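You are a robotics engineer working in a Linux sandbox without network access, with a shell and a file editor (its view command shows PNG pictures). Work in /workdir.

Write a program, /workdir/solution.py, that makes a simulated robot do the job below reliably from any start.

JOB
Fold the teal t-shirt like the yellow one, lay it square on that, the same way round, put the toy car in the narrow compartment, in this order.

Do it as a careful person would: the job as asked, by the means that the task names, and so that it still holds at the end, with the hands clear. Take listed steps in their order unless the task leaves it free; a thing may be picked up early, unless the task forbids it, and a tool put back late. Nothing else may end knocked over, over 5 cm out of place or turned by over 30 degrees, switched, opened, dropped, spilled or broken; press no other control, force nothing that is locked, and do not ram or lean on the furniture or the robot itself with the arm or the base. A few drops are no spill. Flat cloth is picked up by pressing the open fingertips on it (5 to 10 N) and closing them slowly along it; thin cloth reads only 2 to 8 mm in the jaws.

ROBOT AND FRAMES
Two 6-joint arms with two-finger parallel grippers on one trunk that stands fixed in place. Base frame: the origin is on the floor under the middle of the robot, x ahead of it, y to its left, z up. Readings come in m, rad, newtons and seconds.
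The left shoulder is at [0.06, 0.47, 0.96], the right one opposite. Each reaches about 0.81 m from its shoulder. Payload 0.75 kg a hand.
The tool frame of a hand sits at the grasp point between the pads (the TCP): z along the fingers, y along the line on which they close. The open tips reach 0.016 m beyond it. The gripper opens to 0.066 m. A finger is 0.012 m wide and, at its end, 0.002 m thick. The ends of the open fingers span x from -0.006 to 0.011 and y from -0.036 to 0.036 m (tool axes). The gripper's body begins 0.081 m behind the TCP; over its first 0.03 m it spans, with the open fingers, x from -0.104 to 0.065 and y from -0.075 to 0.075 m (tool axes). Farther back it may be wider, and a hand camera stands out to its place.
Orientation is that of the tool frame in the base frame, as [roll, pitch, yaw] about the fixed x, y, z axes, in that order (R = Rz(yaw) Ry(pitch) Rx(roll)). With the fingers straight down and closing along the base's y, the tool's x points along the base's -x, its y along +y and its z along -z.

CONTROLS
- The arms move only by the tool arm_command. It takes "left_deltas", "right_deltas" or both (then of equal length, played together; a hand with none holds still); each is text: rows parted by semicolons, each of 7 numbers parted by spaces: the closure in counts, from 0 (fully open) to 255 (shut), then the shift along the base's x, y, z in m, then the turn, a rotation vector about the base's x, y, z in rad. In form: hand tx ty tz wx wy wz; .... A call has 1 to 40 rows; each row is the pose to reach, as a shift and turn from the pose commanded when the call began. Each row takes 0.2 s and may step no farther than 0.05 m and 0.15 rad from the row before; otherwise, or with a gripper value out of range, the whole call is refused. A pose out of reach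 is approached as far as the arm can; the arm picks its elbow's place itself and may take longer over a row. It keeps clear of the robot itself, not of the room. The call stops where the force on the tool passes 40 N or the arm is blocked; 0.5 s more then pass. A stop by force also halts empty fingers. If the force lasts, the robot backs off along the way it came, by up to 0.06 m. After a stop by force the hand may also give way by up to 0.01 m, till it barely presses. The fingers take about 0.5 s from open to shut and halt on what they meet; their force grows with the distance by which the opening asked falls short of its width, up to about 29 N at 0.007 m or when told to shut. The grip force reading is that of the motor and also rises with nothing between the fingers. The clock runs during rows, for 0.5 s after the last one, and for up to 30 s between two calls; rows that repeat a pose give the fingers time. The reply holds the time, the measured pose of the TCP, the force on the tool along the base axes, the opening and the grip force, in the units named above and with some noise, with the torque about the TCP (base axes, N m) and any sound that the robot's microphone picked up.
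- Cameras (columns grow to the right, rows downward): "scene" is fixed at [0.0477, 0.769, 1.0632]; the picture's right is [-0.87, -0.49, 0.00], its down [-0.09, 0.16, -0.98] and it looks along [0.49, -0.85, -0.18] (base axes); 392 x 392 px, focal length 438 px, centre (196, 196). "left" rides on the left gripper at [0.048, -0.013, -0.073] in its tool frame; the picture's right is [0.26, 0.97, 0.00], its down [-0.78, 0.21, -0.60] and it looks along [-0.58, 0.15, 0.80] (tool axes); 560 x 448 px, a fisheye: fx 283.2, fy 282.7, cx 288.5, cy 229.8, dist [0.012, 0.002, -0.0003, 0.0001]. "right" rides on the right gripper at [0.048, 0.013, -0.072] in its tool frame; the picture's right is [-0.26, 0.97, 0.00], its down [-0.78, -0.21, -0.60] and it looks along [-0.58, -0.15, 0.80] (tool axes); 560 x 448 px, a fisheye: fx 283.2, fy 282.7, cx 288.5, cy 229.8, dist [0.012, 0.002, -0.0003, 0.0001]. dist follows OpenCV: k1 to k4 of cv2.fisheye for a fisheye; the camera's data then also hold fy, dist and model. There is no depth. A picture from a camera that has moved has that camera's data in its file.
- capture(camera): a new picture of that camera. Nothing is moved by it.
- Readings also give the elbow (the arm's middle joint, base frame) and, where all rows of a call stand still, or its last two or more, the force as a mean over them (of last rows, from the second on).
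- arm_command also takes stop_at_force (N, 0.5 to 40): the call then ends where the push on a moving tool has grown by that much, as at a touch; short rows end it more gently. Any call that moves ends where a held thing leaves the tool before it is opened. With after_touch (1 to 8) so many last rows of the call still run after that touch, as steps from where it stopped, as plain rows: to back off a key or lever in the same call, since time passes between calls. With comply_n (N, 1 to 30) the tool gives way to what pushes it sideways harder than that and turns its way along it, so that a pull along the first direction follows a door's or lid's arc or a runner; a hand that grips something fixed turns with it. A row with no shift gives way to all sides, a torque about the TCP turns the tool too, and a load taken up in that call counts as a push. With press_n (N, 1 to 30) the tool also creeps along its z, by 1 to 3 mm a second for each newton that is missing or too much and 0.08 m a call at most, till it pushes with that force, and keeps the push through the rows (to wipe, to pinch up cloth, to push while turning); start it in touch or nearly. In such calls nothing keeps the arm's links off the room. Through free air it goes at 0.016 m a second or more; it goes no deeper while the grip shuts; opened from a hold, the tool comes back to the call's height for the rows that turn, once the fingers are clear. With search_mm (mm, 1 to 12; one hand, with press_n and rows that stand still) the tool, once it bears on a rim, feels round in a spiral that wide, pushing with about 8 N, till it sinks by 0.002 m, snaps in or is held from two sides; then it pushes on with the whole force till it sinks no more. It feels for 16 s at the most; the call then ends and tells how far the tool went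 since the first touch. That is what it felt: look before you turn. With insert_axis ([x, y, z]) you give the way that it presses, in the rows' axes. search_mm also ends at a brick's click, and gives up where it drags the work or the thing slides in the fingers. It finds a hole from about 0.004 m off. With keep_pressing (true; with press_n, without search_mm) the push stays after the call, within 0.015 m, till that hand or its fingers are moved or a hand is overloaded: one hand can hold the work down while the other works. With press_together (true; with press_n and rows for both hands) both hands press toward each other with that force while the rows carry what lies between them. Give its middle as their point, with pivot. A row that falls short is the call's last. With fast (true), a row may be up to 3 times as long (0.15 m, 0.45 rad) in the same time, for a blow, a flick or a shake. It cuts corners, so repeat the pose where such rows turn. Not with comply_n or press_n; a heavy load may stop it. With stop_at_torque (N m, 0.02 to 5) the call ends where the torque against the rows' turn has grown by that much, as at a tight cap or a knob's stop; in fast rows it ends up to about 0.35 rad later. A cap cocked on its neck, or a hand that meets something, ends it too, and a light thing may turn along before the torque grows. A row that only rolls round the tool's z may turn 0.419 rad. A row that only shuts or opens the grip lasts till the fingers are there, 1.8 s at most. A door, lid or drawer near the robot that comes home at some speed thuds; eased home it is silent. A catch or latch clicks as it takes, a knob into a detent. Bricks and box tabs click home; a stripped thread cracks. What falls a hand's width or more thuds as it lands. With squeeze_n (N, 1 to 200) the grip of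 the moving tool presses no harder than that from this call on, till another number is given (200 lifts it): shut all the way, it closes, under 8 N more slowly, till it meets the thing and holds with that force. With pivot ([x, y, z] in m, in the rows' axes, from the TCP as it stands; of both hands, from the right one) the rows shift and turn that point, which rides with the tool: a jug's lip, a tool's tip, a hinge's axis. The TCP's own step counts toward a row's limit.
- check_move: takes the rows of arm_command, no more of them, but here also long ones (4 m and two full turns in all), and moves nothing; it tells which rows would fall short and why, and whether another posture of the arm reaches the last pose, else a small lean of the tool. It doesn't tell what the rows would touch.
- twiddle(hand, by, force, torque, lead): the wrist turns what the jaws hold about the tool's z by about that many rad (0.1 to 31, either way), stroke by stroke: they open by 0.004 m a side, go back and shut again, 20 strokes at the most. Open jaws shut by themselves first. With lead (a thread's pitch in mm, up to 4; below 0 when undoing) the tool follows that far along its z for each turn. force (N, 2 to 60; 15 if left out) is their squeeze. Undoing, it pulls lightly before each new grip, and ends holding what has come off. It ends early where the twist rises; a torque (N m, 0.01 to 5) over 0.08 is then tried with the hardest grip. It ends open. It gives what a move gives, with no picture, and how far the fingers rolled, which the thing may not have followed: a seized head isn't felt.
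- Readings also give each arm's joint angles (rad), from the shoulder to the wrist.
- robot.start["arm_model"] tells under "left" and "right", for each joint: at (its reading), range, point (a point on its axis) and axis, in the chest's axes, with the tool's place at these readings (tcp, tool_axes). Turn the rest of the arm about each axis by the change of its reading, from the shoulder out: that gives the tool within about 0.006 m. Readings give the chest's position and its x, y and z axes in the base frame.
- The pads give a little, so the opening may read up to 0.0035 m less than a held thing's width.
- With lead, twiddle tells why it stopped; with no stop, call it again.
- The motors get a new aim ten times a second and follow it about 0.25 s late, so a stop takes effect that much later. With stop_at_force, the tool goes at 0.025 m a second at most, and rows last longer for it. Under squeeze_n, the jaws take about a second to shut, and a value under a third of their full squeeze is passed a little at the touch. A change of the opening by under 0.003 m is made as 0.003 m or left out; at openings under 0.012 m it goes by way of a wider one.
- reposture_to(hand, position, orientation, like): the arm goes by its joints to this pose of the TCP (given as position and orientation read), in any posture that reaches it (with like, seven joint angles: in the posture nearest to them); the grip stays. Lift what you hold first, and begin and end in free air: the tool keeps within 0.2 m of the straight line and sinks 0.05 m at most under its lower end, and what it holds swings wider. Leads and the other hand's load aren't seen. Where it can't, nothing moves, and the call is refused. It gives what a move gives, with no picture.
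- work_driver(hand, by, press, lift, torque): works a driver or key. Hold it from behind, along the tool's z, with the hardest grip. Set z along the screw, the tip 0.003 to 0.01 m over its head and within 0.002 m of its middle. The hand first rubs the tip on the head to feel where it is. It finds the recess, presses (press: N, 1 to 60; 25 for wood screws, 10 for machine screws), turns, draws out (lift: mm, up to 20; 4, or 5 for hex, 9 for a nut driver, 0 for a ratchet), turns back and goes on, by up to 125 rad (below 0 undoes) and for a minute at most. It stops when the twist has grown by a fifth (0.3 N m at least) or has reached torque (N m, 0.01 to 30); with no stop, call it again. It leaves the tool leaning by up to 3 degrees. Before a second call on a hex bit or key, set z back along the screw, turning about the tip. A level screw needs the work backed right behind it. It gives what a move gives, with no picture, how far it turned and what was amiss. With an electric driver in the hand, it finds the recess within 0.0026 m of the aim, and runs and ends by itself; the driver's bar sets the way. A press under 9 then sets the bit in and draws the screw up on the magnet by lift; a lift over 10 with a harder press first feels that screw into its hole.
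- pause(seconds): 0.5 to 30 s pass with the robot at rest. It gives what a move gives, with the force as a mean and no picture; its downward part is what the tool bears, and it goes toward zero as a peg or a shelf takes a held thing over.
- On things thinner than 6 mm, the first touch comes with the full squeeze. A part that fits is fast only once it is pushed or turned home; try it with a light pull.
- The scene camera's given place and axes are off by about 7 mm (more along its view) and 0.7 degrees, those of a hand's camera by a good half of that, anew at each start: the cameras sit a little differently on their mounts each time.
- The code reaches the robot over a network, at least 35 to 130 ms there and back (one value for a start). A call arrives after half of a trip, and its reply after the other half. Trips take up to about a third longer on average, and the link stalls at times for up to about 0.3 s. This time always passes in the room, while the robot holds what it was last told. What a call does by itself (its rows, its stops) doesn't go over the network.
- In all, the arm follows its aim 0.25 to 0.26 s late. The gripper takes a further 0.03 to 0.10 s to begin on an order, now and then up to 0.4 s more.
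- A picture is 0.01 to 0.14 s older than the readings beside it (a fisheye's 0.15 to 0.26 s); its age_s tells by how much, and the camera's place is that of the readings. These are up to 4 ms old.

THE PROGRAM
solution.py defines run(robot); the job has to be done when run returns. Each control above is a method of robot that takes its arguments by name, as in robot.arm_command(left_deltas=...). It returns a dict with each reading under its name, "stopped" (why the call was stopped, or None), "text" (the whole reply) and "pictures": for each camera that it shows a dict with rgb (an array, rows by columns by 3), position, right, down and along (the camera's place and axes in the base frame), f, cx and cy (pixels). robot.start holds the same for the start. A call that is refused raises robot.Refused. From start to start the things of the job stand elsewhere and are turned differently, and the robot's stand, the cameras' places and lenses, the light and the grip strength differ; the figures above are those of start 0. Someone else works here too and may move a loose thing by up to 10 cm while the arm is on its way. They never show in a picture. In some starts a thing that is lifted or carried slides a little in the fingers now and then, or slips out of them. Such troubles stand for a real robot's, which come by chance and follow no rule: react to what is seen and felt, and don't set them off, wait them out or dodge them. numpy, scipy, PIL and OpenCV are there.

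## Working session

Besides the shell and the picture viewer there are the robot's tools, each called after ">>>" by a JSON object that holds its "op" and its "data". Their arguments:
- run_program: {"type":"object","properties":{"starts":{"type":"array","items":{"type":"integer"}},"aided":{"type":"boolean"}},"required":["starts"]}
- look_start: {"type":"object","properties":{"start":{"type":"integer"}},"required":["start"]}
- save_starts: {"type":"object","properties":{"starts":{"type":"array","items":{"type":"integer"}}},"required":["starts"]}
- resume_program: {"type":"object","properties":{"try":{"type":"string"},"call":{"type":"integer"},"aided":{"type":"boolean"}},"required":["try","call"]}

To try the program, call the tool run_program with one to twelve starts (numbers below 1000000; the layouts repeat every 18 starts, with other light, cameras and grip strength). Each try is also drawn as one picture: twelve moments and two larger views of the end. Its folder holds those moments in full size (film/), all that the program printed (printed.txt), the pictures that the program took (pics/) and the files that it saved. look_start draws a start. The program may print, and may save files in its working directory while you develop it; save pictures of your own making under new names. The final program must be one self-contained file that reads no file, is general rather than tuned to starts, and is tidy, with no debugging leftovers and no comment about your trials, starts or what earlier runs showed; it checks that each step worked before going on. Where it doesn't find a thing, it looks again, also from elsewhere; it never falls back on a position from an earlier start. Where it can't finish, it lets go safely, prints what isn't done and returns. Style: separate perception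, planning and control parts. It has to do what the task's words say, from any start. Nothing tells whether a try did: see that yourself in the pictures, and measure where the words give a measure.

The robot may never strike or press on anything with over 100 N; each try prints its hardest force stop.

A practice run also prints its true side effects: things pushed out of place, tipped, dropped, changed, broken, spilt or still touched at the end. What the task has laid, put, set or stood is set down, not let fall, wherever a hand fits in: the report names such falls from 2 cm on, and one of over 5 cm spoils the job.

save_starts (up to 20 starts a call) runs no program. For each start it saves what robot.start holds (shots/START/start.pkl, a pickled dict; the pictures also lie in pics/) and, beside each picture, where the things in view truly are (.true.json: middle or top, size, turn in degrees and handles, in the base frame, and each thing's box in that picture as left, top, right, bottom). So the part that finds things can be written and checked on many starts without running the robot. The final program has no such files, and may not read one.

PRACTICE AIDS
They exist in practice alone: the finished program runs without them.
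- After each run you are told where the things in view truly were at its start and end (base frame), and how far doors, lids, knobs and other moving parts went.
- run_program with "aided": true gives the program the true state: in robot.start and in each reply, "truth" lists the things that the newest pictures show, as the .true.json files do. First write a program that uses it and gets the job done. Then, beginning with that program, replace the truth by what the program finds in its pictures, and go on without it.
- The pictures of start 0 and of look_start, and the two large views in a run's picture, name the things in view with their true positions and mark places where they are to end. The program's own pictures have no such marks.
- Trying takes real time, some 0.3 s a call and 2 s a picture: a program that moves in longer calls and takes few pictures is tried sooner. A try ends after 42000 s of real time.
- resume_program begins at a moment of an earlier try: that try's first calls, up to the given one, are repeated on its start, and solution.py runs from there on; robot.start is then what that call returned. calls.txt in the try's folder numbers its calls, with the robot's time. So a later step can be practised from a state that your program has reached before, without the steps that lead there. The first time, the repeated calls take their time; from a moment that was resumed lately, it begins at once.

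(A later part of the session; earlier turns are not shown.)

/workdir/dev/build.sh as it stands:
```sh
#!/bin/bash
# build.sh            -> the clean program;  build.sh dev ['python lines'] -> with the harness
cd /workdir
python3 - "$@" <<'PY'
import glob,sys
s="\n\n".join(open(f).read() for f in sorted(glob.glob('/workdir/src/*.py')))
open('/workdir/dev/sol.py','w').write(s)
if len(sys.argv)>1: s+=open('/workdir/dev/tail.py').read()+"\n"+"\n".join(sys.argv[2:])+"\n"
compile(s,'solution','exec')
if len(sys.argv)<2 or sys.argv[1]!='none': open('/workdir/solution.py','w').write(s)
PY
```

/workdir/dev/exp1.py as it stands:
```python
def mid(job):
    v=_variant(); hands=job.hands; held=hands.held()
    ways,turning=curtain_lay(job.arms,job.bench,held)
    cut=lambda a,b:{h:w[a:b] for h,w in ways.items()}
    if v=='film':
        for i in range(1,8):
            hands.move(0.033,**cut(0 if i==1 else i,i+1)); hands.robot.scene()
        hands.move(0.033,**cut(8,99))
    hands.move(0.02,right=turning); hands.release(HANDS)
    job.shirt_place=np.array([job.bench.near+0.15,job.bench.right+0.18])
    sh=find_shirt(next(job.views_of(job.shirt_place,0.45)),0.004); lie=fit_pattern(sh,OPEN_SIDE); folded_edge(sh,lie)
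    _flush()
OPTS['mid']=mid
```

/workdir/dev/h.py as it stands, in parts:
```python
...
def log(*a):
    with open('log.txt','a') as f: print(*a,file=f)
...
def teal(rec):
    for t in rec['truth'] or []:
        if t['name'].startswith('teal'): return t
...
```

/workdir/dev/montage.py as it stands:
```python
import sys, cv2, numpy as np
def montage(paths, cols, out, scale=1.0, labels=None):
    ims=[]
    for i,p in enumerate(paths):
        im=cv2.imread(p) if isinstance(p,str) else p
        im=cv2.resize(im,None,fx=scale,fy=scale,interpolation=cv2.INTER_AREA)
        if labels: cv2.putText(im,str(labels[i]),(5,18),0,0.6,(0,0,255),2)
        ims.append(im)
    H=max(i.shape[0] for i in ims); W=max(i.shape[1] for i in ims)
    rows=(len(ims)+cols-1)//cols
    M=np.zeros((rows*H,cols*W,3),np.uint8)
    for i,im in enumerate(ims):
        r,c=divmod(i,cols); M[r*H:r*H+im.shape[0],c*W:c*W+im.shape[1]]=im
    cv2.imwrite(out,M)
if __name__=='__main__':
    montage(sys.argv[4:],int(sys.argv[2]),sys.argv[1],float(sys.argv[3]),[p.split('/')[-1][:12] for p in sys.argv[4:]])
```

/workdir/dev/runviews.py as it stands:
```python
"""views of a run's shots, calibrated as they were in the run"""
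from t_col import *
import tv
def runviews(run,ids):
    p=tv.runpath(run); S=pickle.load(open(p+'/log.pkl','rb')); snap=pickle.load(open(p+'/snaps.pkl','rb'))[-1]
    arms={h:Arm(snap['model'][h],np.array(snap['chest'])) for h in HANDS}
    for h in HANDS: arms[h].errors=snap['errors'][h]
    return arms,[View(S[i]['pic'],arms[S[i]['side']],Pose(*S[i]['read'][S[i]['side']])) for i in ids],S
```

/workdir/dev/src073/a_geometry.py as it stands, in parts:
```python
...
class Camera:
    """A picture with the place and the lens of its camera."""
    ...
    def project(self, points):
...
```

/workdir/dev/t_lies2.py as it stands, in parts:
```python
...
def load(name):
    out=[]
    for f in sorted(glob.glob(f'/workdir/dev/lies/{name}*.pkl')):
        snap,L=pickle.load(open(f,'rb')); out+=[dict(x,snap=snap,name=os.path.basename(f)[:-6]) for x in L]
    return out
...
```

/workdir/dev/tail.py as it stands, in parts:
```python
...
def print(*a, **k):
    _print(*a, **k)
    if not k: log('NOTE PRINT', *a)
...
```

View /workdir/dev/t.png

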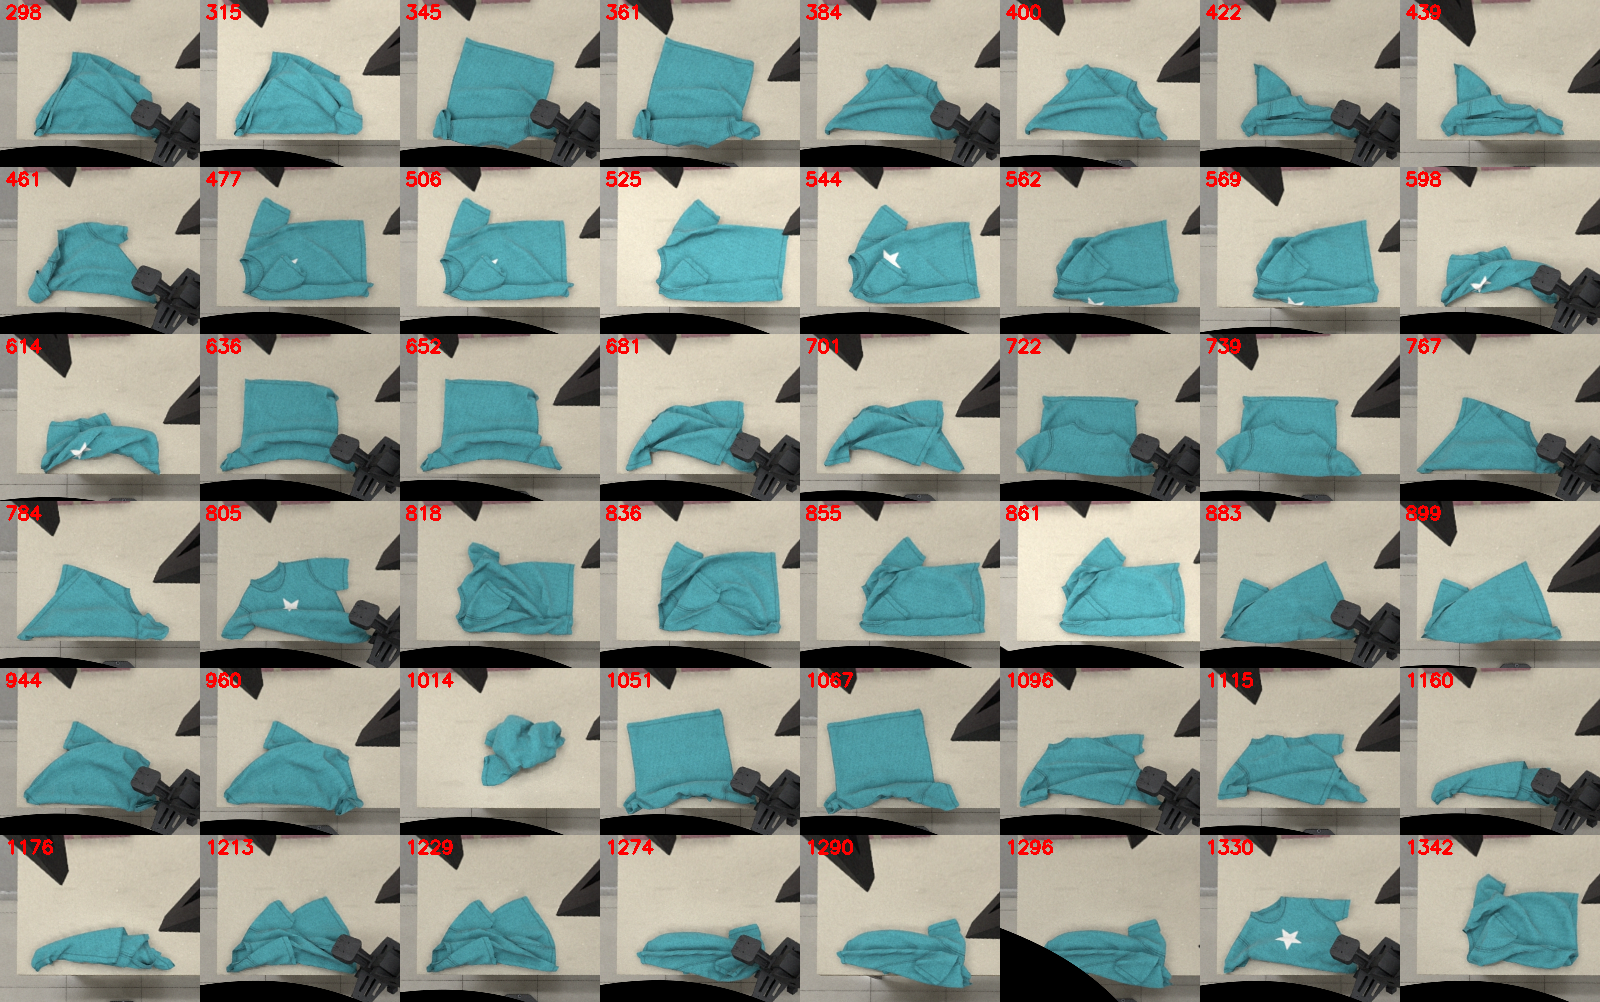

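```bash
cd /workdir/dev; cat > t_x.py <<'E'
from h import *
for d_ in sorted(glob.glob('/workdir/runs/072_*')+glob.glob('/workdir/runs/071_*')+glob.glob('/workdir/runs/062_*')):
    if not os.path.exists(d_+'/log.pkl'): continue
    S=pickle.load(open(d_+'/log.pkl','rb'))
    for s in S[::-1]:
        t=teal(s)
        if t: print(os.path.basename(d_),round(s['t']),t['centre'],'top',t['top_z'],'open',t['lies_open'],'neck',t['neck']); break
E
python3 t_x.py; python3 -c "
import pickle
B=pickle.load(open('/workdir/dev/benches.pkl','rb')); print(B if not isinstance(B,dict) else {k:[round(x,3) for x in v] for k,v in B.items()})" | cut -c1-1500
cd ../runs; for d in 05[5-9]_* 06*_* 07*_*; do n=$(grep -c "anew\|not come to lie\|lost its\|practice" $d/printed.txt); [ $n -gt 0 ] && echo "$d anew=$(grep -c anew $d/printed.txt) notopen=$(grep -c 'not come to lie' $d/printed.txt) lost=$(grep -c 'lost its' $d/printed.txt) prac=$(grep -c practice $d/printed.txt) :: $(tail -1 $d/printed.txt | cut -c1-50) :: $(grep STEP $d/log.txt 2>/dev/null | tail -1 | cut -d' ' -f3)"; done; ls -d 05[5-9]_* 06*_* 07*_* | wc -l
```

```text
062_start123 452 [0.64, -0.245, 0.8] top 0.831 open 0.27 neck [0.728, -0.275, 0.786]
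062_start124 468 [0.458, -0.099, 0.8] top 0.827 open 0.28 neck [0.561, -0.089, 0.786]
062_start125 429 [0.623, -0.346, 0.801] top 0.834 open 0.29 neck [0.724, -0.338, 0.786]
062_start126 445 [0.741, -0.289, 0.803] top 0.834 open 0.27 neck [0.837, -0.256, 0.786]
062_start127 416 [0.75, -0.261, 0.802] top 0.832 open 0.29 neck [0.83, -0.202, 0.786]
062_start128 403 [0.647, -0.284, 0.8] top 0.826 open 0.28 neck [0.746, -0.28, 0.786]
062_start129 386 [0.635, -0.269, 0.802] top 0.83 open 0.25 neck [0.731, -0.248, 0.798]
062_start130 437 [0.732, -0.232, 0.802] top 0.835 open 0.29 neck [0.821, -0.206, 0.786]
062_start131 444 [0.551, -0.093, 0.8] top 0.831 open 0.28 neck [0.644, -0.126, 0.786]
062_start132 599 [0.58, -0.344, 0.801] top 0.835 open 0.28 neck [0.676, -0.366, 0.786]
062_start133 1186 [0.679, -0.365, 0.803] top 0.838 open 0.26 neck [0.793, -0.378, 0.786]
062_start134 469 [0.7, -0.245, 0.801] top 0.836 open 0.3 neck [0.797, -0.268, 0.786]
071_start135 354 [0.379, 0.166, 0.767] top 0.827 open 0.22 neck [0.424, 0.145, 0.771]
071_start136 393 [0.428, -0.213, 0.803] top 0.833 open 0.27 neck [0.516, -0.17, 0.786]
071_start137 306 [0.489, 0.127, 0.755] top 0.792 open 0.31 neck [0.594, 0.126, 0.747]
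071_start138 637 [0.389, 0.178, 0.753] top 0.815 open 0.6 neck [0.457, 0.062, 0.742]
071_start139 463 [0.424, -0.229, 0.801] top 0.83 open 0.3 neck [0.523, -0.194, 0.786]
071_start140 628 [0.357, 0.195, 0.752] top 0.786 open 0.57 neck [0.271, 0.328, 0.744]
071_start141 371 [0.427, -0.229, 0.804] top 0.843 open 0.27 neck [0.525, -0.198, 0.788]
071_start142 441 [0.43, -0.207, 0.803] top 0.837 open 0.27 neck [0.529, -0.185, 0.786]
071_start143 378 [0.417, -0.22, 0.804] top 0.835 open 0.28 neck [0.501, -0.173, 0.786]
071_start144 365 [0.472, 0.128, 0.755] top 0.779 open 0.32 neck [0.579, 0.132, 0.742]
071_start145 392 [0.435, -0.221, 0.801] top 0.829 open 0.28 neck [0.523, -0.177, 0.784]
071_start146 329 [0.42, -0.23, 0.802] top 0.842 open 0.31 neck [0.519, -0.203, 0.785]
072_start126 413 [0.419, -0.212, 0.803] top 0.836 open 0.29 neck [0.513, -0.167, 0.786]
072_start129 327 [0.429, -0.204, 0.802] top 0.838 open 0.27 neck [0.514, -0.151, 0.786]
072_start133 335 [0.428, -0.229, 0.801] top 0.833 open 0.27 neck [0.516, -0.213, 0.786]
072_start135 352 [0.409, -0.197, 0.803] top 0.834 open 0.25 neck [0.5, -0.157, 0.786]
072_start136 400 [0.423, -0.211, 0.802] top 0.838 open 0.28 neck [0.518, -0.181, 0.786]
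072_start137 324 [0.462, -0.203, 0.804] top 0.841 open 0.25 neck [0.548, -0.161, 0.788]
072_start138 370 [0.429, -0.216, 0.801] top 0.829 open 0.27 neck [0.513, -0.194, 0.787]
072_start139 407 [0.418, -0.223, 0.803] top 0.833 open 0.26 neck [0.496, -0.212, 0.787]
072_start140 325 [0.438, -0.216, 0.801] top 0.832 open 0.26 neck [0.527, -0.208, 0.788]
072_start144 364 [0.425, -0.21, 0.802] top 0.831 open 0.26 neck [0.516, -0.202, 0.788]
072_start145 382 [0.422, -0.213, 0.802] top 0.829 open 0.28 neck [0.527, -0.215, 0.789]
072_start146 344 [0.416, -0.222, 0.803] top 0.84 open 0.28 neck [0.516, -0.209, 0.788]
055_start58 anew=0 notopen=41 lost=2 prac=0 :: undone ['fold the t-shirt', 'lay it on the yellow  :: tidy_up
055_start65 anew=0 notopen=0 lost=1 prac=0 :: undone [] :: tidy_up
056_start72 anew=0 notopen=6 lost=1 prac=1 :: halted :: spread
056_start73 anew=0 notopen=5 lost=2 prac=0 :: halted :: spread
056_start74 anew=0 notopen=0 lost=0 prac=1 :: halted :: fold_side
056_start76 anew=0 notopen=5 lost=1 prac=1 :: halted :: spread
056_start77 anew=0 notopen=4 lost=0 prac=1 :: halted :: fold_side
056_start78 anew=1 notopen=3 lost=0 prac=1 :: halted :: spread
056_start79 anew=2 notopen=2 lost=0 prac=1 :: halted :: spread
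056_start80 anew=1 notopen=5 lost=0 prac=1 :: halted :: spread
056_start81 anew=1 notopen=0 lost=1 prac=1 :: undone ['fold the t-shirt', 'lay it on the yellow  :: tidy_up
056_start83 anew=1 notopen=2 lost=1 prac=1 :: undone ['fold the t-shirt', 'lay it on the yellow  :: tidy_up
056_start85 anew=1 notopen=1 lost=1 prac=1 :: halted :: spread
056_start86 anew=1 notopen=4 lost=0 prac=1 :: halted :: spread
058_start78 anew=0 notopen=2 lost=0 prac=0 :: halted :: fold_across
059_start87 anew=5 notopen=4 lost=0 prac=1 :: halted :: spread
059_start88 anew=4 notopen=5 lost=1 prac=1 :: undone [] :: tidy_up
059_start89 anew=3 notopen=3 lost=0 prac=1 :: undone [] :: tidy_up
059_start90 anew=2 notopen=5 lost=0 prac=1 :: halted :: spread
059_start91 anew=0 notopen=1 lost=1 prac=1 :: undone ['fold the t-shirt', 'lay it on the yellow  :: tidy_up
059_start92 anew=7 notopen=2 lost=2 prac=1 :: halted :: spread
059_start93 anew=0 notopen=0 lost=0 prac=1 :: undone [] :: tidy_up
059_start94 anew=4 notopen=5 lost=2 prac=1 :: halted :: spread
059_start95 anew=0 notopen=0 lost=1 prac=1 :: undone ['put the car in the compartment'] :: tidy_up
059_start96 anew=1 notopen=0 lost=0 prac=1 :: undone [] :: tidy_up
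059_start97 anew=3 notopen=9 lost=0 prac=1 :: halted :: spread
059_start98 anew=2 notopen=3 lost=0 prac=1 :: undone [] :: tidy_up
060_start100 anew=0 notopen=1 lost=0 prac=1 :: halted :: fold_side
060_start101 anew=0 notopen=6 lost=0 prac=1 :: halted :: fold_side
060_start102 anew=0 notopen=2 lost=0 prac=1 :: halted :: fold_side
060_start103 anew=0 notopen=5 lost=0 prac=1 :: halted :: fold_side
060_start104 anew=1 notopen=2 lost=0 prac=1 :: undone [] :: tidy_up
060_start105 anew=0 notopen=5 lost=1 prac=1 :: halted :: fold_side
060_start106 anew=1 notopen=0 lost=1 prac=1 :: undone ['fold the t-shirt', 'lay it on the yellow  :: tidy_up
060_start107 anew=0 notopen=4 lost=0 prac=1 :: halted :: fold_side
060_start108 anew=1 notopen=2 lost=0 prac=1 :: undone [] :: tidy_up
060_start109 anew=0 notopen=2 lost=1 prac=1 :: halted :: fold_side
060_start110 anew=0 notopen=9 lost=0 prac=1 :: halted :: spread
060_start99 anew=0 notopen=1 lost=0 prac=1 :: halted :: fold_side
061_start111 anew=1 notopen=4 lost=0 prac=0 :: undone [] :: put_box_back
062_start123 anew=0 notopen=0 lost=1 prac=0 :: undone [] :: put_box_back
062_start132 anew=0 notopen=1 lost=1 prac=0 :: undone [] :: put_box_back
062_start133 anew=1 notopen=4 lost=0 prac=0 :: undone [] :: put_box_back
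063_start133 anew=1 notopen=0 lost=0 prac=0 :: halted :: spread
066_start133 anew=1 notopen=0 lost=0 prac=0 :: halted :: spread
069_start133 anew=1 notopen=0 lost=0 prac=0 :: halted :: spread
071_start135 anew=1 notopen=0 lost=0 prac=0 :: halted :: spread
071_start137 anew=1 notopen=0 lost=0 prac=0 :: halted :: spread
071_start138 anew=1 notopen=3 lost=0 prac=0 :: halted :: spread
071_start140 anew=2 notopen=1 lost=0 prac=0 :: halted :: spread
071_start144 anew=1 notopen=0 lost=0 prac=0 :: halted :: spread
071_start146 anew=1 notopen=0 lost=0 prac=0 :: halted :: spread
073_start209 anew=1 notopen=14 lost=1 prac=0 :: Not done: fold the t-shirt, lay it on the yellow o :: 
118Traceback (most recent call last):
  File "<string>", line 3, in <module>
    B=pickle.load(open('/workdir/dev/benches.pkl','rb')); print(B if not isinstance(B,dict) else {k:[round(x,3) for x in v] for k,v in B.items()})
                                                                                                     ~~~~~^^^^^
TypeError: type numpy.ndarray doesn't define __round__ method
```

```bash
cd /workdir/dev; cat t_hm.py; cat t_th.py | head -30; grep -l "pat\b\|def pat\|smooth" steps*.py exp1.py src_old/* 2>/dev/null; cat t_rs.py; grep STEP ../runs/072_start137/log.txt; python3 -c "
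import pickle
B=pickle.load(open('/workdir/dev/benches.pkl','rb'))
for k,v in B.items(): print(k,str(v)[:150])"
```

```text
from h import *
from runviews import runviews
src=open('/workdir/dev/tail.py').read(); exec(src[src.index('def thaw'):src.index('class Proxy')])
ims=[];lab=[]
def rect(V,fr,h,L=0.22):
    g=np.stack(np.meshgrid(np.arange(L,-L,-0.001),np.arange(0.13,-0.13,-0.001),indexing='ij'),-1); P=np.dstack([fr.at(g),np.full(g.shape[:2],TABLE_Z+h)])
    v=max(V,key=lambda v:(sample(~v.hidden,v.project(P))>0.99)[30:-30,30:230].sum()); px=v.project(P)
    return np.dstack([sample(v.rgb[...,c],px) for c in (2,1,0)]).astype(np.uint8).copy()
for d in sum((sorted(glob.glob('/workdir/runs/'+p+'*')) for p in sys.argv[1].split(',')),[]):
    run=os.path.basename(d); L=open(d+'/log.txt').read().splitlines()
    st=[(i,l.split()[2]) for i,l in enumerate(L) if l.startswith('NOTE STEP')]+[(len(L),'end')]
    def ids(k):
        m=[re.match(r'NOTE find_shirt n=(\d+) shot=(\d+)',l) for l in L[st[k][0]:st[k+1][0]]]; m=[x for x in m if x][-1]
        return list(range(int(m[2])-int(m[1])+1,int(m[2])+1))
    for k,(i,n) in enumerate(st[:-1]):
        if not(n=='fold_across' and st[k+1][1]=='lay_on_pile'): continue
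        a,b=ids(k),ids(k+1); kk=[j for j in range(k,len(st)) if st[j][1]=='check_pile']
        c=ids(kk[0]) if kk else b
        arms,V,S=runviews(run,a+b+c); VA,VB,VC=V[:len(a)],V[len(a):len(a)+len(b)],V[len(a)+len(b):]
        T=lambda i,n:([t for t in S[i]['truth'] or [] if t['name'].startswith(n)]+[None])[0]
        s0=find_shirt(VA,0.008); p0=s0.block(0.0); s1=find_shirt(VB,0.018); p1=s1.block(0.0); p2=find_shirt(VC,0.064).block(0.0)
        sc=[eval(l[11:]) for l in L[st[k+1][0]:] if 'NOTE SCOOP' in l][:1]
        f=lambda p,t:(p.local(t['own_corners'][:2])*1000).round().astype(int).tolist() if t else None
        e=lambda x:(p0.local(s0.sides(p0,x))[:,1]*1000).round().astype(int).tolist()
        print(run,'yaw',round(np.degrees(p0.yaw)),'collar',e(FLIP_HOLD-p0.size[0]/2),'mid',e(0),'hem',e(p0.size[0]/2-0.045),'packet',(p1.size*1000).round(),f(p1,T(b[-1],'teal')),'laid',f(p2,T(c[-1],'teal')),[(x['left'][0],x['right'][0]) for x in sc])
        ims.append(rect(VA,p0,0.008)); lab.append(run[9:])
montage(ims[:18],6,'/workdir/dev/t.png',1,lab[:18])
from t_col import *
for s in map(int,sys.argv[1].split(',')):
    L,arms,V,T=calsurvey(s); tr=truths(L); t=time.time()
    pile=find_pile(V); box=find_box(V,pile); comp=find_compartment(V,box); car=find_car(V); lid=find_lid(V,box)
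    def e(b,n,off=0,per=360):
        if b is None: return 'NONE'
        t=tr.get(n) or dict(centre=[0.865+LAY[s][0],0.29+LAY[s][1]],yaw=2); c=t.get('centre') or t.get('top')
        return f"{((b.centre-c[:2])*1000).round(0)} {(np.degrees(b.yaw)-t['yaw']-off+per/2)%per-per/2:.1f} {(b.size*1000).round(0)} {b.top*1000:.0f}"
    print(s,f'{time.time()-t:.0f}s','P',e(pile,'folded yellow t-shirt',90),'| B',e(box,'pink gift box',90),'| N',e(comp,'narrow compartment',90),'| C',e(car,'toy car',0,180),'| L',e(lid,'pink lid',0,90))
src_old/b1_calibration.py
src_old/b2_things.py
src_old/b3_shirt.py
from h import *
from runviews import runviews
src=open('/workdir/dev/tail.py').read(); exec(src[src.index('def thaw'):src.index('class Proxy')])
CACHE='/workdir/dev/rs.pkl'; K=pickle.load(open(CACHE,'rb')) if os.path.exists(CACHE) else {}
def lt(R,yaw): return '%.0f/%.0f'%(np.degrees(np.arccos(-R[2,2])),np.degrees(wrap(heading(R[:,2])-yaw)))
def cases(pre):
  for d in sum((sorted(glob.glob('/workdir/runs/'+p+'*')) for p in pre.split(',')),[]):
    run=os.path.basename(d); L=open(d+'/log.txt').read().splitlines()
    st=[(i,l.split()[2]) for i,l in enumerate(L) if l.startswith('NOTE STEP')]+[(len(L),'end')]
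    def ids(k):
        m=[re.match(r'NOTE find_shirt n=(\d+) shot=(\d+)',l) for l in L[st[k][0]:st[k+1][0]]]; m=[x for x in m if x][-1]
        return list(range(int(m[2])-int(m[1])+1,int(m[2])+1))
    ks=[k for k,(i,n) in enumerate(st) if n=='check_pile']
    if not ks: continue
    k=ks[-1]-1; SN=pickle.load(open(d+'/snaps.pkl','rb'))[k]; J=thaw(SN['job'])
    arms={h:Arm(SN['model'][h],np.array(SN['chest'])) for h in HANDS}
    if run not in K:
        kf=[j for j,(i,n) in enumerate(st[:k]) if n=='fold_across'][-1]
        a=find_shirt(runviews(run,ids(k))[1],0.018); b=find_shirt(runviews(run,ids(kf))[1],0.008)
        K[run]=(tuple(a[:4]),tuple(b[:4])); pickle.dump(K,open(CACHE,'wb'))
    yield run,arms,J,Shirt(*K[run][0],[]),Shirt(*K[run][1],[])
if __name__=='__main__':
  for run,arms,J,sh,strip in cases(sys.argv[1]):
    p=sh.block(0.0); sc=carry_scoops(arms,sh,p); box,pile,room,bench=J['box'],J['pile'],J['room'],J['bench']
    sb=strip.block(0.0); fs=flip_scoops(arms,strip,sb)
    ms=lambda h,s,o:' '.join('%.2f'%arms[h].margin(scooping(s,*x)) for x in ((-0.02,0.14,o),(-0.018,0.0,o),(s.depth,0.004,o),(s.depth,0.008,0)))
    place=box_for_laying(arms,bench,room,J['home'],pile.carried(box,J['home']),sc); hand=scooping_hull(sc['right'])
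    held={h:scooping(sc[h],sc[h].depth,0.007,0) for h in HANDS}
    W=carrying(arms,p,held,{'left':0.007,'right':0.007},pile.carried(box,place))
    wd=[opened(W['left'][-1],0.023)]; wd+=[backed(wd[0],0.06),raised(backed(wd[0],0.06),0.08)]
    print(run[:3],run[-3:],'%.3f'%bench.near,'flip',lt(fs['right'].R,sb.yaw),ms('right',fs['right'],0.045),lt(fs['left'].R,sb.yaw),'| carry',sc['right'].edge.round(3),'d%.0f'%(1000*sc['right'].depth),lt(sc['right'].R,p.yaw),ms('right',sc['right'],0.06),lt(sc['left'].R,p.yaw),'box',place.centre.round(3),round(np.degrees(place.yaw)),'was',box.centre.round(3),'clear %.0f'%(1000*place.distance(hand).min()),'way R %.2f L %.2f wd %.2f'%(min(map(arms['right'].margin,W['right'])),min(map(arms['left'].margin,W['left'])),min(map(arms['left'].margin,wd))))
NOTE STEP survey after call 2 t=2.3 real=1
NOTE STEP spread after call 34 t=31.3 real=143
NOTE STEP fold_side after call 67 t=118.7 real=959
NOTE STEP fold_across after call 83 t=151.1 real=1302
NOTE STEP fold_across after call 94 t=174.9 real=1440
NOTE STEP lay_on_pile after call 107 t=204.2 real=1780
NOTE STEP lay_on_pile after call 143 t=264.0 real=1829
NOTE STEP check_pile after call 165 t=306.7 real=2426
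NOTE STEP put_box_back after call 178 t=324.1 real=2439
0 (36, array([ 0.332, -0.05 ,  0.47 ]))
3 (39, array([ 0.236, -0.05 ,  0.47 ]))
11 (65, array([ 0.384, -0.05 ,  0.424]))
16 (70, array([ 0.234, -0.05 ,  0.568]))
1 (37, array([ 0.334, -0.05 ,  0.466]))
10 (64, array([ 0.334, -0.05 ,  0.569]))
17 (71, array([ 0.28, -0.07,  0.32]))
5 (41, array([ 0.236, -0.05 ,  0.569]))
13 (67, array([ 0.332, -0.05 ,  0.471]))
2 (56, array([ 0.284, -0.05 ,  0.52 ]))
6 (60, array([ 0.234, -0.05 ,  0.369]))
4 (58, array([ 0.334, -0.05 ,  0.469]))
7 (61, array([ 0.282, -0.05 ,  0.417]))
8 (44, array([ 0.333, -0.05 ,  0.472]))
9 (63, array([ 0.278, -0.05 ,  0.417]))
12 (48, array([ 0.232, -0.05 ,  0.47 ]))
15 (69, array([ 0.237, -0.05 ,  0.468]))
14 (68, array([ 0.23 , -0.05 ,  0.471]))
```

```bash
cd /workdir/dev; cat > t_x.py <<'E'
from clean import *
ims=[];lab=[]
for f in ['073_start209/film/04_353s.png']+[sorted(glob.glob(f'/workdir/runs/073_start{n}/film/*'))[k][14:] for n in (200,202,206,208,211) for k in (8,9)]:
    im=cv2.imread('/workdir/runs/'+f); hsv=cv2.cvtColor(im,cv2.COLOR_BGR2HSV); m=(abs(hsv[...,0].astype(int)-94)<6)&(hsv[...,1]>110)
    if m.sum()<100: continue
    y,x=np.median(np.nonzero(m),1).astype(int); im=cv2.copyMakeBorder(im,70,70,70,70,0)[y+25:y+115,x:x+140]; ims.append(cv2.resize(im,None,fx=2.8,fy=2.8,interpolation=cv2.INTER_CUBIC)); lab.append(f[9:12]+f[17:])
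montage(ims,4,'t.png',1,lab)
E
python3 t_x.py
```

```text
(no output)
```

View /workdir/dev/t.png

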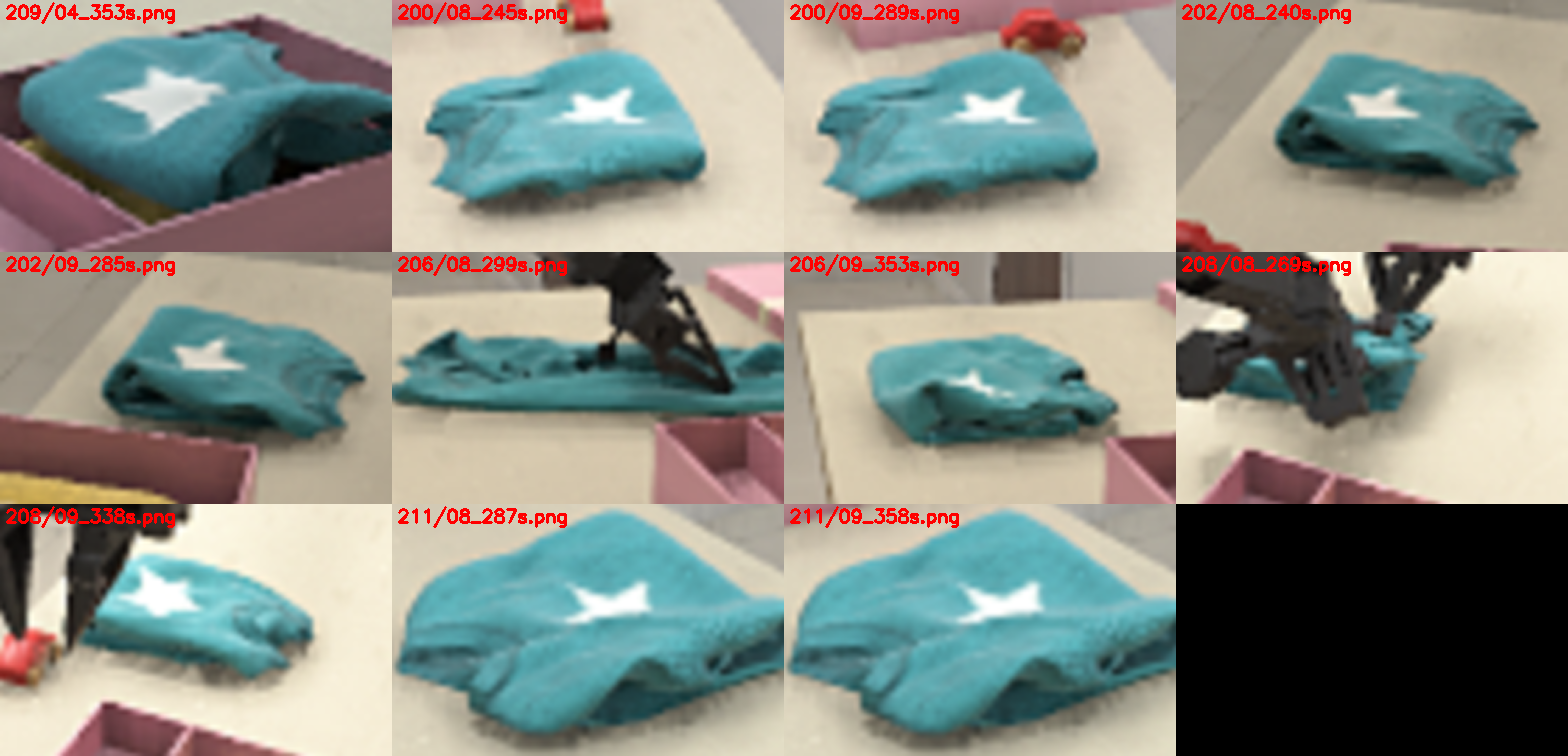

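```bash
cd /workdir/dev; ./build.sh dev "
def pat(job):
    hands=job.hands; arm=job.arms['right']; hands.make_room_for('right'); job.robot.scene()
    for off in [(-0.05,0.06),(-0.05,-0.06),(0.0,0.065),(0.0,-0.065),(-0.07,0.0)]:
        pose = pinching(arm, job.pile.at(off), job.pile.yaw+(np.pi/2 if off[1] else 0), PILE_HEIGHT+0.01)
        hands.travel(0.05, right=[raised(pose,0.1), raised(pose,0.05)])
        hands.move(0.012, right=hands.pressing('right',pose,4))
        hands.move(0.012,right=raised(pose,0.12))
        job.robot.pause(seconds=2); job.robot.scene(); hands.look('right')
    shirt = job.look_at_shirt(PILE_HEIGHT + PACKET_HEIGHT, 0.42)
    packet_fault(shirt, shirt.block(job.pile.yaw), 0)
    raise Halt()
Job.pat=pat; OPTS['first']='pat'
"
```

```text
(no output)
```

>>> {"op": "resume_program", "data": {"try": "072_start137", "call": 178, "aided": true}}

```text
start 137: the program ran to its end; ended at 384 s after 42 calls; force stops 0; side effects: none; picture: runs/075_start137/film.png
truly, at the start (base frame, m): teal t-shirt middle [0.569, 0.298, 0.762], its own corners (two of the hem, then the upper outer ends) [[0.482, 0.307, 0.742], [0.547, 0.216, 0.741], [0.608, 0.219, 0.741], [0.481, 0.381, 0.741]], the middle of its top edge [0.628, 0.284, 0.742], 25% lying open; toy car middle [0.445, -0.375, 0.759], turned -73.0 degrees; narrow compartment top [0.612, -0.264, 0.77], turned -116.0 degrees
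truly, at the end (base frame, m): teal t-shirt middle [0.46, -0.204, 0.799], its own corners (two of the hem, then the upper outer ends) [[0.507, -0.134, 0.796], [0.525, -0.185, 0.795], [0.479, -0.167, 0.799], [0.427, -0.193, 0.805]], the middle of its top edge [0.544, -0.16, 0.788], 27% lying open; toy car middle [0.456, -0.424, 0.759], turned 178.0 degrees; narrow compartment top [0.318, -0.255, 0.77], turned -70.0 degrees; folded yellow t-shirt middle [0.464, -0.202, 0.774], turned -70.0 degrees; pink gift box middle [0.433, -0.214, 0.774], turned -70.0 degrees
halted
```

```bash
cd /workdir/dev; grep -v "^  #" ../runs/075_start137/log.txt | cut -c1-250; grep "^  #" ../runs/075_start137/log.txt | cut -c1-170 | head -20; cat > t_x.py <<'E'
from h import *
S=pickle.load(open('/workdir/runs/'+sys.argv[1]+'/log.pkl','rb')); ims=[];lab=[]
for s in S:
    if s['side']!='scene': continue
    t=teal(s); x,y=Camera(s['pic']).project(t['centre']).astype(int) if not ims else (x,y)
    im=cv2.copyMakeBorder(s['pic']['rgb'][...,::-1].copy(),80,80,80,80,0)[y+25:y+125,x:x+160]; ims.append(cv2.resize(im,None,fx=3.2,fy=3.2,interpolation=cv2.INTER_CUBIC)); lab.append(f"{t['top_z']} {t['centre'][2]} {t['lies_open']}")
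montage(ims,3,'t.png',1,lab)
E
python3 t_x.py 075_start137
```

```text
NOTE CLOCK 19:10:17 2
NOTE resumed from /workdir/runs/072_start137/snaps.pkl put_box_back 324.1
  shot 0 scene [[0.508, -0.135, 0.797], [0.524, -0.185, 0.792], [0.478, -0.167, 0.797], [0.426, -0.191, 0.807]] [0.548, -0.161, 0.788] 0.841
  shot 1 scene [[0.507, -0.134, 0.796], [0.524, -0.185, 0.792], [0.479, -0.167, 0.798], [0.428, -0.193, 0.805]] [0.546, -0.159, 0.789] 0.838
  shot 2 right [[0.507, -0.134, 0.796], [0.524, -0.185, 0.792], [0.479, -0.167, 0.798], [0.428, -0.193, 0.805]] [0.546, -0.159, 0.789] 0.838
  shot 3 scene [[0.507, -0.134, 0.796], [0.524, -0.186, 0.794], [0.479, -0.167, 0.798], [0.428, -0.193, 0.805]] [0.545, -0.161, 0.788] 0.823
  shot 4 right [[0.507, -0.134, 0.796], [0.524, -0.186, 0.794], [0.479, -0.167, 0.798], [0.428, -0.193, 0.805]] [0.545, -0.161, 0.788] 0.823
  shot 5 scene [[0.507, -0.134, 0.796], [0.524, -0.186, 0.794], [0.479, -0.167, 0.798], [0.428, -0.192, 0.805]] [0.545, -0.16, 0.788] 0.823
  shot 6 right [[0.507, -0.134, 0.796], [0.524, -0.186, 0.794], [0.479, -0.167, 0.798], [0.428, -0.192, 0.805]] [0.545, -0.16, 0.788] 0.823
  shot 7 scene [[0.507, -0.134, 0.796], [0.525, -0.185, 0.795], [0.479, -0.167, 0.798], [0.428, -0.193, 0.805]] [0.546, -0.162, 0.789] 0.822
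  shot 8 right [[0.507, -0.134, 0.796], [0.525, -0.185, 0.795], [0.479, -0.167, 0.798], [0.428, -0.193, 0.805]] [0.546, -0.162, 0.789] 0.822
  shot 9 scene [[0.507, -0.134, 0.796], [0.525, -0.185, 0.795], [0.479, -0.167, 0.799], [0.427, -0.193, 0.805]] [0.544, -0.16, 0.788] 0.821
  shot 10 right [[0.507, -0.134, 0.796], [0.525, -0.185, 0.795], [0.479, -0.167, 0.799], [0.427, -0.193, 0.805]] [0.544, -0.16, 0.788] 0.821
  shot 11 right [[0.507, -0.134, 0.796], [0.525, -0.185, 0.795], [0.479, -0.167, 0.799], [0.427, -0.193, 0.805]] [0.544, -0.16, 0.788] 0.821
NOTE find_shirt n=1 shot=11 c=[ 0.464 -0.205] yaw=21 size=[0.18  0.176] star=[ 0.4416 -0.217 ] whole=False
  shot 12 right [[0.507, -0.134, 0.796], [0.525, -0.185, 0.795], [0.479, -0.167, 0.799], [0.427, -0.193, 0.805]] [0.544, -0.16, 0.788] 0.821
NOTE find_shirt n=2 shot=12 c=[ 0.462 -0.203] yaw=20 size=[0.182 0.18 ] star=[ 0.4416 -0.2173] whole=True
NOTE packet_fault None size=[0.182 0.18 ] star=[-0.024 -0.006] out=0.003 creases=0
NOTE PRINT halted
  #2 t=329.0 (3s) pat right tip=[ 0.3884 -0.1639  0.8411] e=[-2.   0.8 -0.9] eR=[0.1 0.1 0.1] w=0.0493 m=0.52 F=[2.5, 2.2, 5.2]
  #3 t=330.6 (25s) move right tip=[ 0.3896 -0.1632  0.792 ] e=[-0.8  1.5  2.6] eR=[ 0.1 -0.2  0.3] w=0.0493 m=0.67 F=[3.9, 1.5, 8.5]
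  #4 t=333.3 (56s) move right tip=[ 0.388  -0.1633  0.9065] e=[-2.5  1.4 -5.5] eR=[-0.2  0.5  0.4] w=0.0493 m=0.69 F=[-0.7, -0.7, -7.8]
  #9 t=338.8 (61s) pat right tip=[ 0.4307 -0.2773  0.8428] e=[-0.1  0.4  0.8] eR=[-0.1  0.2  0.1] w=0.0493 m=0.85 F=[1.6, 1.3, 4.3]
  #10 t=340.4 (90s) move right tip=[ 0.4313 -0.2779  0.791 ] e=[ 0.4 -0.3  1.2] eR=[ 0.1 -0.2 -0. ] w=0.0493 m=0.75 F=[0.1, 1.2, 8.6]
  #11 t=343.2 (117s) move right tip=[ 0.4306 -0.2803  0.9077] e=[-0.2 -2.6 -4.3] eR=[ 0.   0.3 -0. ] w=0.0493 m=0.77 F=[-2.2, -1.2, -7.2]
  #16 t=348.7 (122s) pat right tip=[ 0.4339 -0.1421  0.8399] e=[-1.9  1.1 -2.1] eR=[-0.1  0.5 -0.2] w=0.0493 m=0.61 F=[3.5, 1.5, 5.1]
  #17 t=350.3 (140s) move right tip=[ 0.4351 -0.1415  0.7916] e=[-0.8  1.7  2.8] eR=[ 0.3 -0.1 -0.1] w=0.0497 m=0.53 F=[1.7, 3.0, 11.7]
  #18 t=353.0 (169s) move right tip=[ 0.4341 -0.1422  0.9062] e=[-1.8  1.  -5.8] eR=[-0.4  0.6  0.1] w=0.0493 m=0.55 F=[-0.2, -1.8, -6.4]
  #23 t=358.5 (174s) pat right tip=[ 0.4807 -0.2647  0.8396] e=[ 1.1  0.8 -2.4] eR=[-0.   0.4 -0.1] w=0.0493 m=0.71 F=[3.1, 2.7, 5.5]
  #24 t=360.1 (195s) move right tip=[ 0.4813 -0.2658  0.7915] e=[ 1.7 -0.3  2.3] eR=[ 0.2 -0.2  0.1] w=0.0497 m=0.62 F=[1.6, 0.7, 9.7]
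  #25 t=362.8 (224s) move right tip=[ 0.48   -0.2667  0.9058] e=[ 0.4 -1.2 -6.2] eR=[-0.2  0.8  0.2] w=0.0493 m=0.64 F=[-1.3, -0.6, -8.2]
  #30 t=370.2 (230s) pat right tip=[ 0.3904 -0.2276  0.8422] e=[-1.4  0.3  0.2] eR=[-0.  -0.   0.1] w=0.0493 m=0.81 F=[3.2, 0.7, 4.8]
  #31 t=371.8 (251s) move right tip=[ 0.3925 -0.2265  0.7909] e=[0.7 1.5 1.1] eR=[ 0.1 -0.3 -0.1] w=0.0493 m=0.75 F=[3.4, 2.0, 8.3]
  #32 t=374.5 (278s) move right tip=[ 0.3902 -0.2272  0.906 ] e=[-1.7  0.7 -6. ] eR=[-0.3  0.5  0.3] w=0.0493 m=0.78 F=[-1.5, 0.3, -8.5]
  #37 t=379.8 (282s) views_of right tip=[ 0.4261 -0.1742  1.0679] e=[-0.4 -1.3 -3.1] eR=[-0.1  0.1  0. ] w=0.0655 m=0.35 F=[-15.6, -14.4, -11.3]
  #40 t=383.0 (285s) views_of right tip=[ 0.4263 -0.2295  1.0668] e=[ 1.3 -0.5 -4.3] eR=[-0.5  0.2  0.1] w=0.0655 m=0.37 F=[17.0, 11.7, 9.1]
```

View /workdir/dev/t.png

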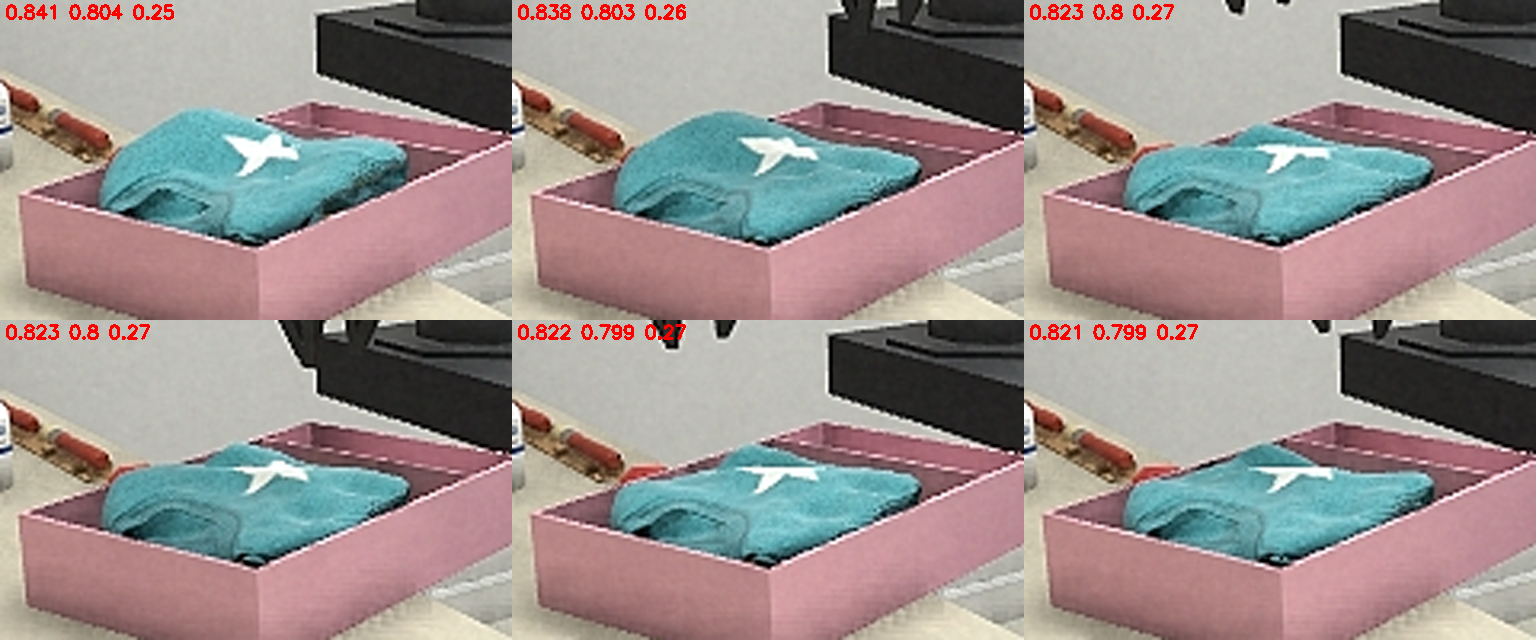

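```bash
cd /workdir/dev; grep packet_fault ../runs/072_start137/log.txt; ./build.sh dev "
def pat(job):
    hands=job.hands; arm=job.arms['right']; job.robot.scene()
    shirt = job.look_at_shirt(PILE_HEIGHT + PACKET_HEIGHT, 0.42); p=shirt.block(job.pile.yaw)
    packet_fault(shirt, p, 0)
    for ahead in (0.047-p.size[0]/2, 0.08-p.size[0]/2):
      for edge,side in zip(shirt.sides(p,ahead),(1,-1)):
        place=edge-side*0.018*perp(along(p.yaw)); note(job.pile.local(place))
        pose = pinching(arm, place, p.yaw+np.pi/2, PILE_HEIGHT+0.01)
        hands.travel(FULL_OPENING, right=[raised(pose,0.08), raised(pose,0.05)])
        hands.move(0.014, right=[hands.pressing('right',pose,4),raised(pose,0.08)])
        job.robot.scene()
    shirt = job.look_at_shirt(PILE_HEIGHT + PACKET_HEIGHT, 0.42)
    packet_fault(shirt, shirt.block(job.pile.yaw), 0); job.robot.pause(seconds=10); job.robot.scene()
    raise Halt()
Job.pat=pat; OPTS['first']='pat'
"
```

```text
NOTE packet_fault None size=[0.184 0.173] star=[-0.023 -0.006] out=0.003 creases=75
NOTE packet_fault None size=[0.184 0.173] star=[-0.023 -0.006] out=0.003 creases=48
NOTE packet_fault None size=[0.176 0.179] star=[-0.023 -0.005] out=0.002 creases=0
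```

>>> {"op": "resume_program", "data": {"try": "072_start137", "call": 178, "aided": true}}

```text
start 137: the program ran to its end; ended at 369 s after 27 calls; force stops 0; side effects: none; picture: runs/076_start137/film.png
truly, at the start (base frame, m): teal t-shirt middle [0.569, 0.298, 0.762], its own corners (two of the hem, then the upper outer ends) [[0.482, 0.307, 0.742], [0.547, 0.216, 0.741], [0.608, 0.219, 0.741], [0.481, 0.381, 0.741]], the middle of its top edge [0.628, 0.284, 0.742], 25% lying open; toy car middle [0.445, -0.375, 0.759], turned -73.0 degrees; narrow compartment top [0.612, -0.264, 0.77], turned -116.0 degrees
truly, at the end (base frame, m): teal t-shirt middle [0.461, -0.203, 0.8], its own corners (two of the hem, then the upper outer ends) [[0.507, -0.134, 0.796], [0.525, -0.185, 0.793], [0.479, -0.167, 0.798], [0.426, -0.191, 0.806]], the middle of its top edge [0.546, -0.161, 0.79], 27% lying open; toy car middle [0.456, -0.424, 0.759], turned 178.0 degrees; narrow compartment top [0.318, -0.255, 0.77], turned -70.0 degrees; folded yellow t-shirt middle [0.464, -0.202, 0.774], turned -70.0 degrees; pink gift box middle [0.433, -0.214, 0.774], turned -70.0 degrees
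halted
```

```bash
cd /workdir/dev; grep -v "^  #" ../runs/076_start137/log.txt | sed 's/\[\[.*\]\] //' | cut -c1-250; cp t_x.py t_pat.py; python3 t_pat.py 076_start137
```

```text
NOTE CLOCK 19:21:41 2
NOTE resumed from /workdir/runs/072_start137/snaps.pkl put_box_back 324.1
  shot 0 scene [0.548, -0.161, 0.788] 0.841
  shot 1 right [0.548, -0.161, 0.788] 0.841
NOTE find_shirt n=1 shot=1 c=[ 0.467 -0.205] yaw=19 size=[0.177 0.18 ] star=[ 0.4469 -0.2174] whole=True
  shot 2 right [0.548, -0.161, 0.788] 0.841
NOTE find_shirt n=2 shot=2 c=[ 0.467 -0.204] yaw=19 size=[0.177 0.179] star=[ 0.4464 -0.2167] whole=True
NOTE packet_fault None size=[0.177 0.179] star=[-0.024 -0.005] out=0.002 creases=0
NOTE [-0.0317  0.0608]
  shot 3 scene [0.546, -0.16, 0.79] 0.84
NOTE [-0.0332 -0.0727]
  shot 4 scene [0.546, -0.161, 0.79] 0.824
NOTE [0.0013 0.0646]
  shot 5 scene [0.545, -0.159, 0.789] 0.824
NOTE [-0.0002 -0.0729]
  shot 6 scene [0.546, -0.161, 0.79] 0.822
  shot 7 right [0.546, -0.161, 0.79] 0.822
NOTE find_shirt n=1 shot=7 c=[ 0.466 -0.204] yaw=20 size=[0.18  0.175] star=[ 0.444 -0.217] whole=False
  shot 8 right [0.546, -0.161, 0.79] 0.822
NOTE find_shirt n=2 shot=8 c=[ 0.464 -0.202] yaw=20 size=[0.181 0.178] star=[ 0.4437 -0.217 ] whole=True
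NOTE packet_fault None size=[0.181 0.178] star=[-0.024 -0.007] out=0.003 creases=0
  shot 9 scene [0.546, -0.161, 0.79] 0.822
NOTE PRINT halted
```

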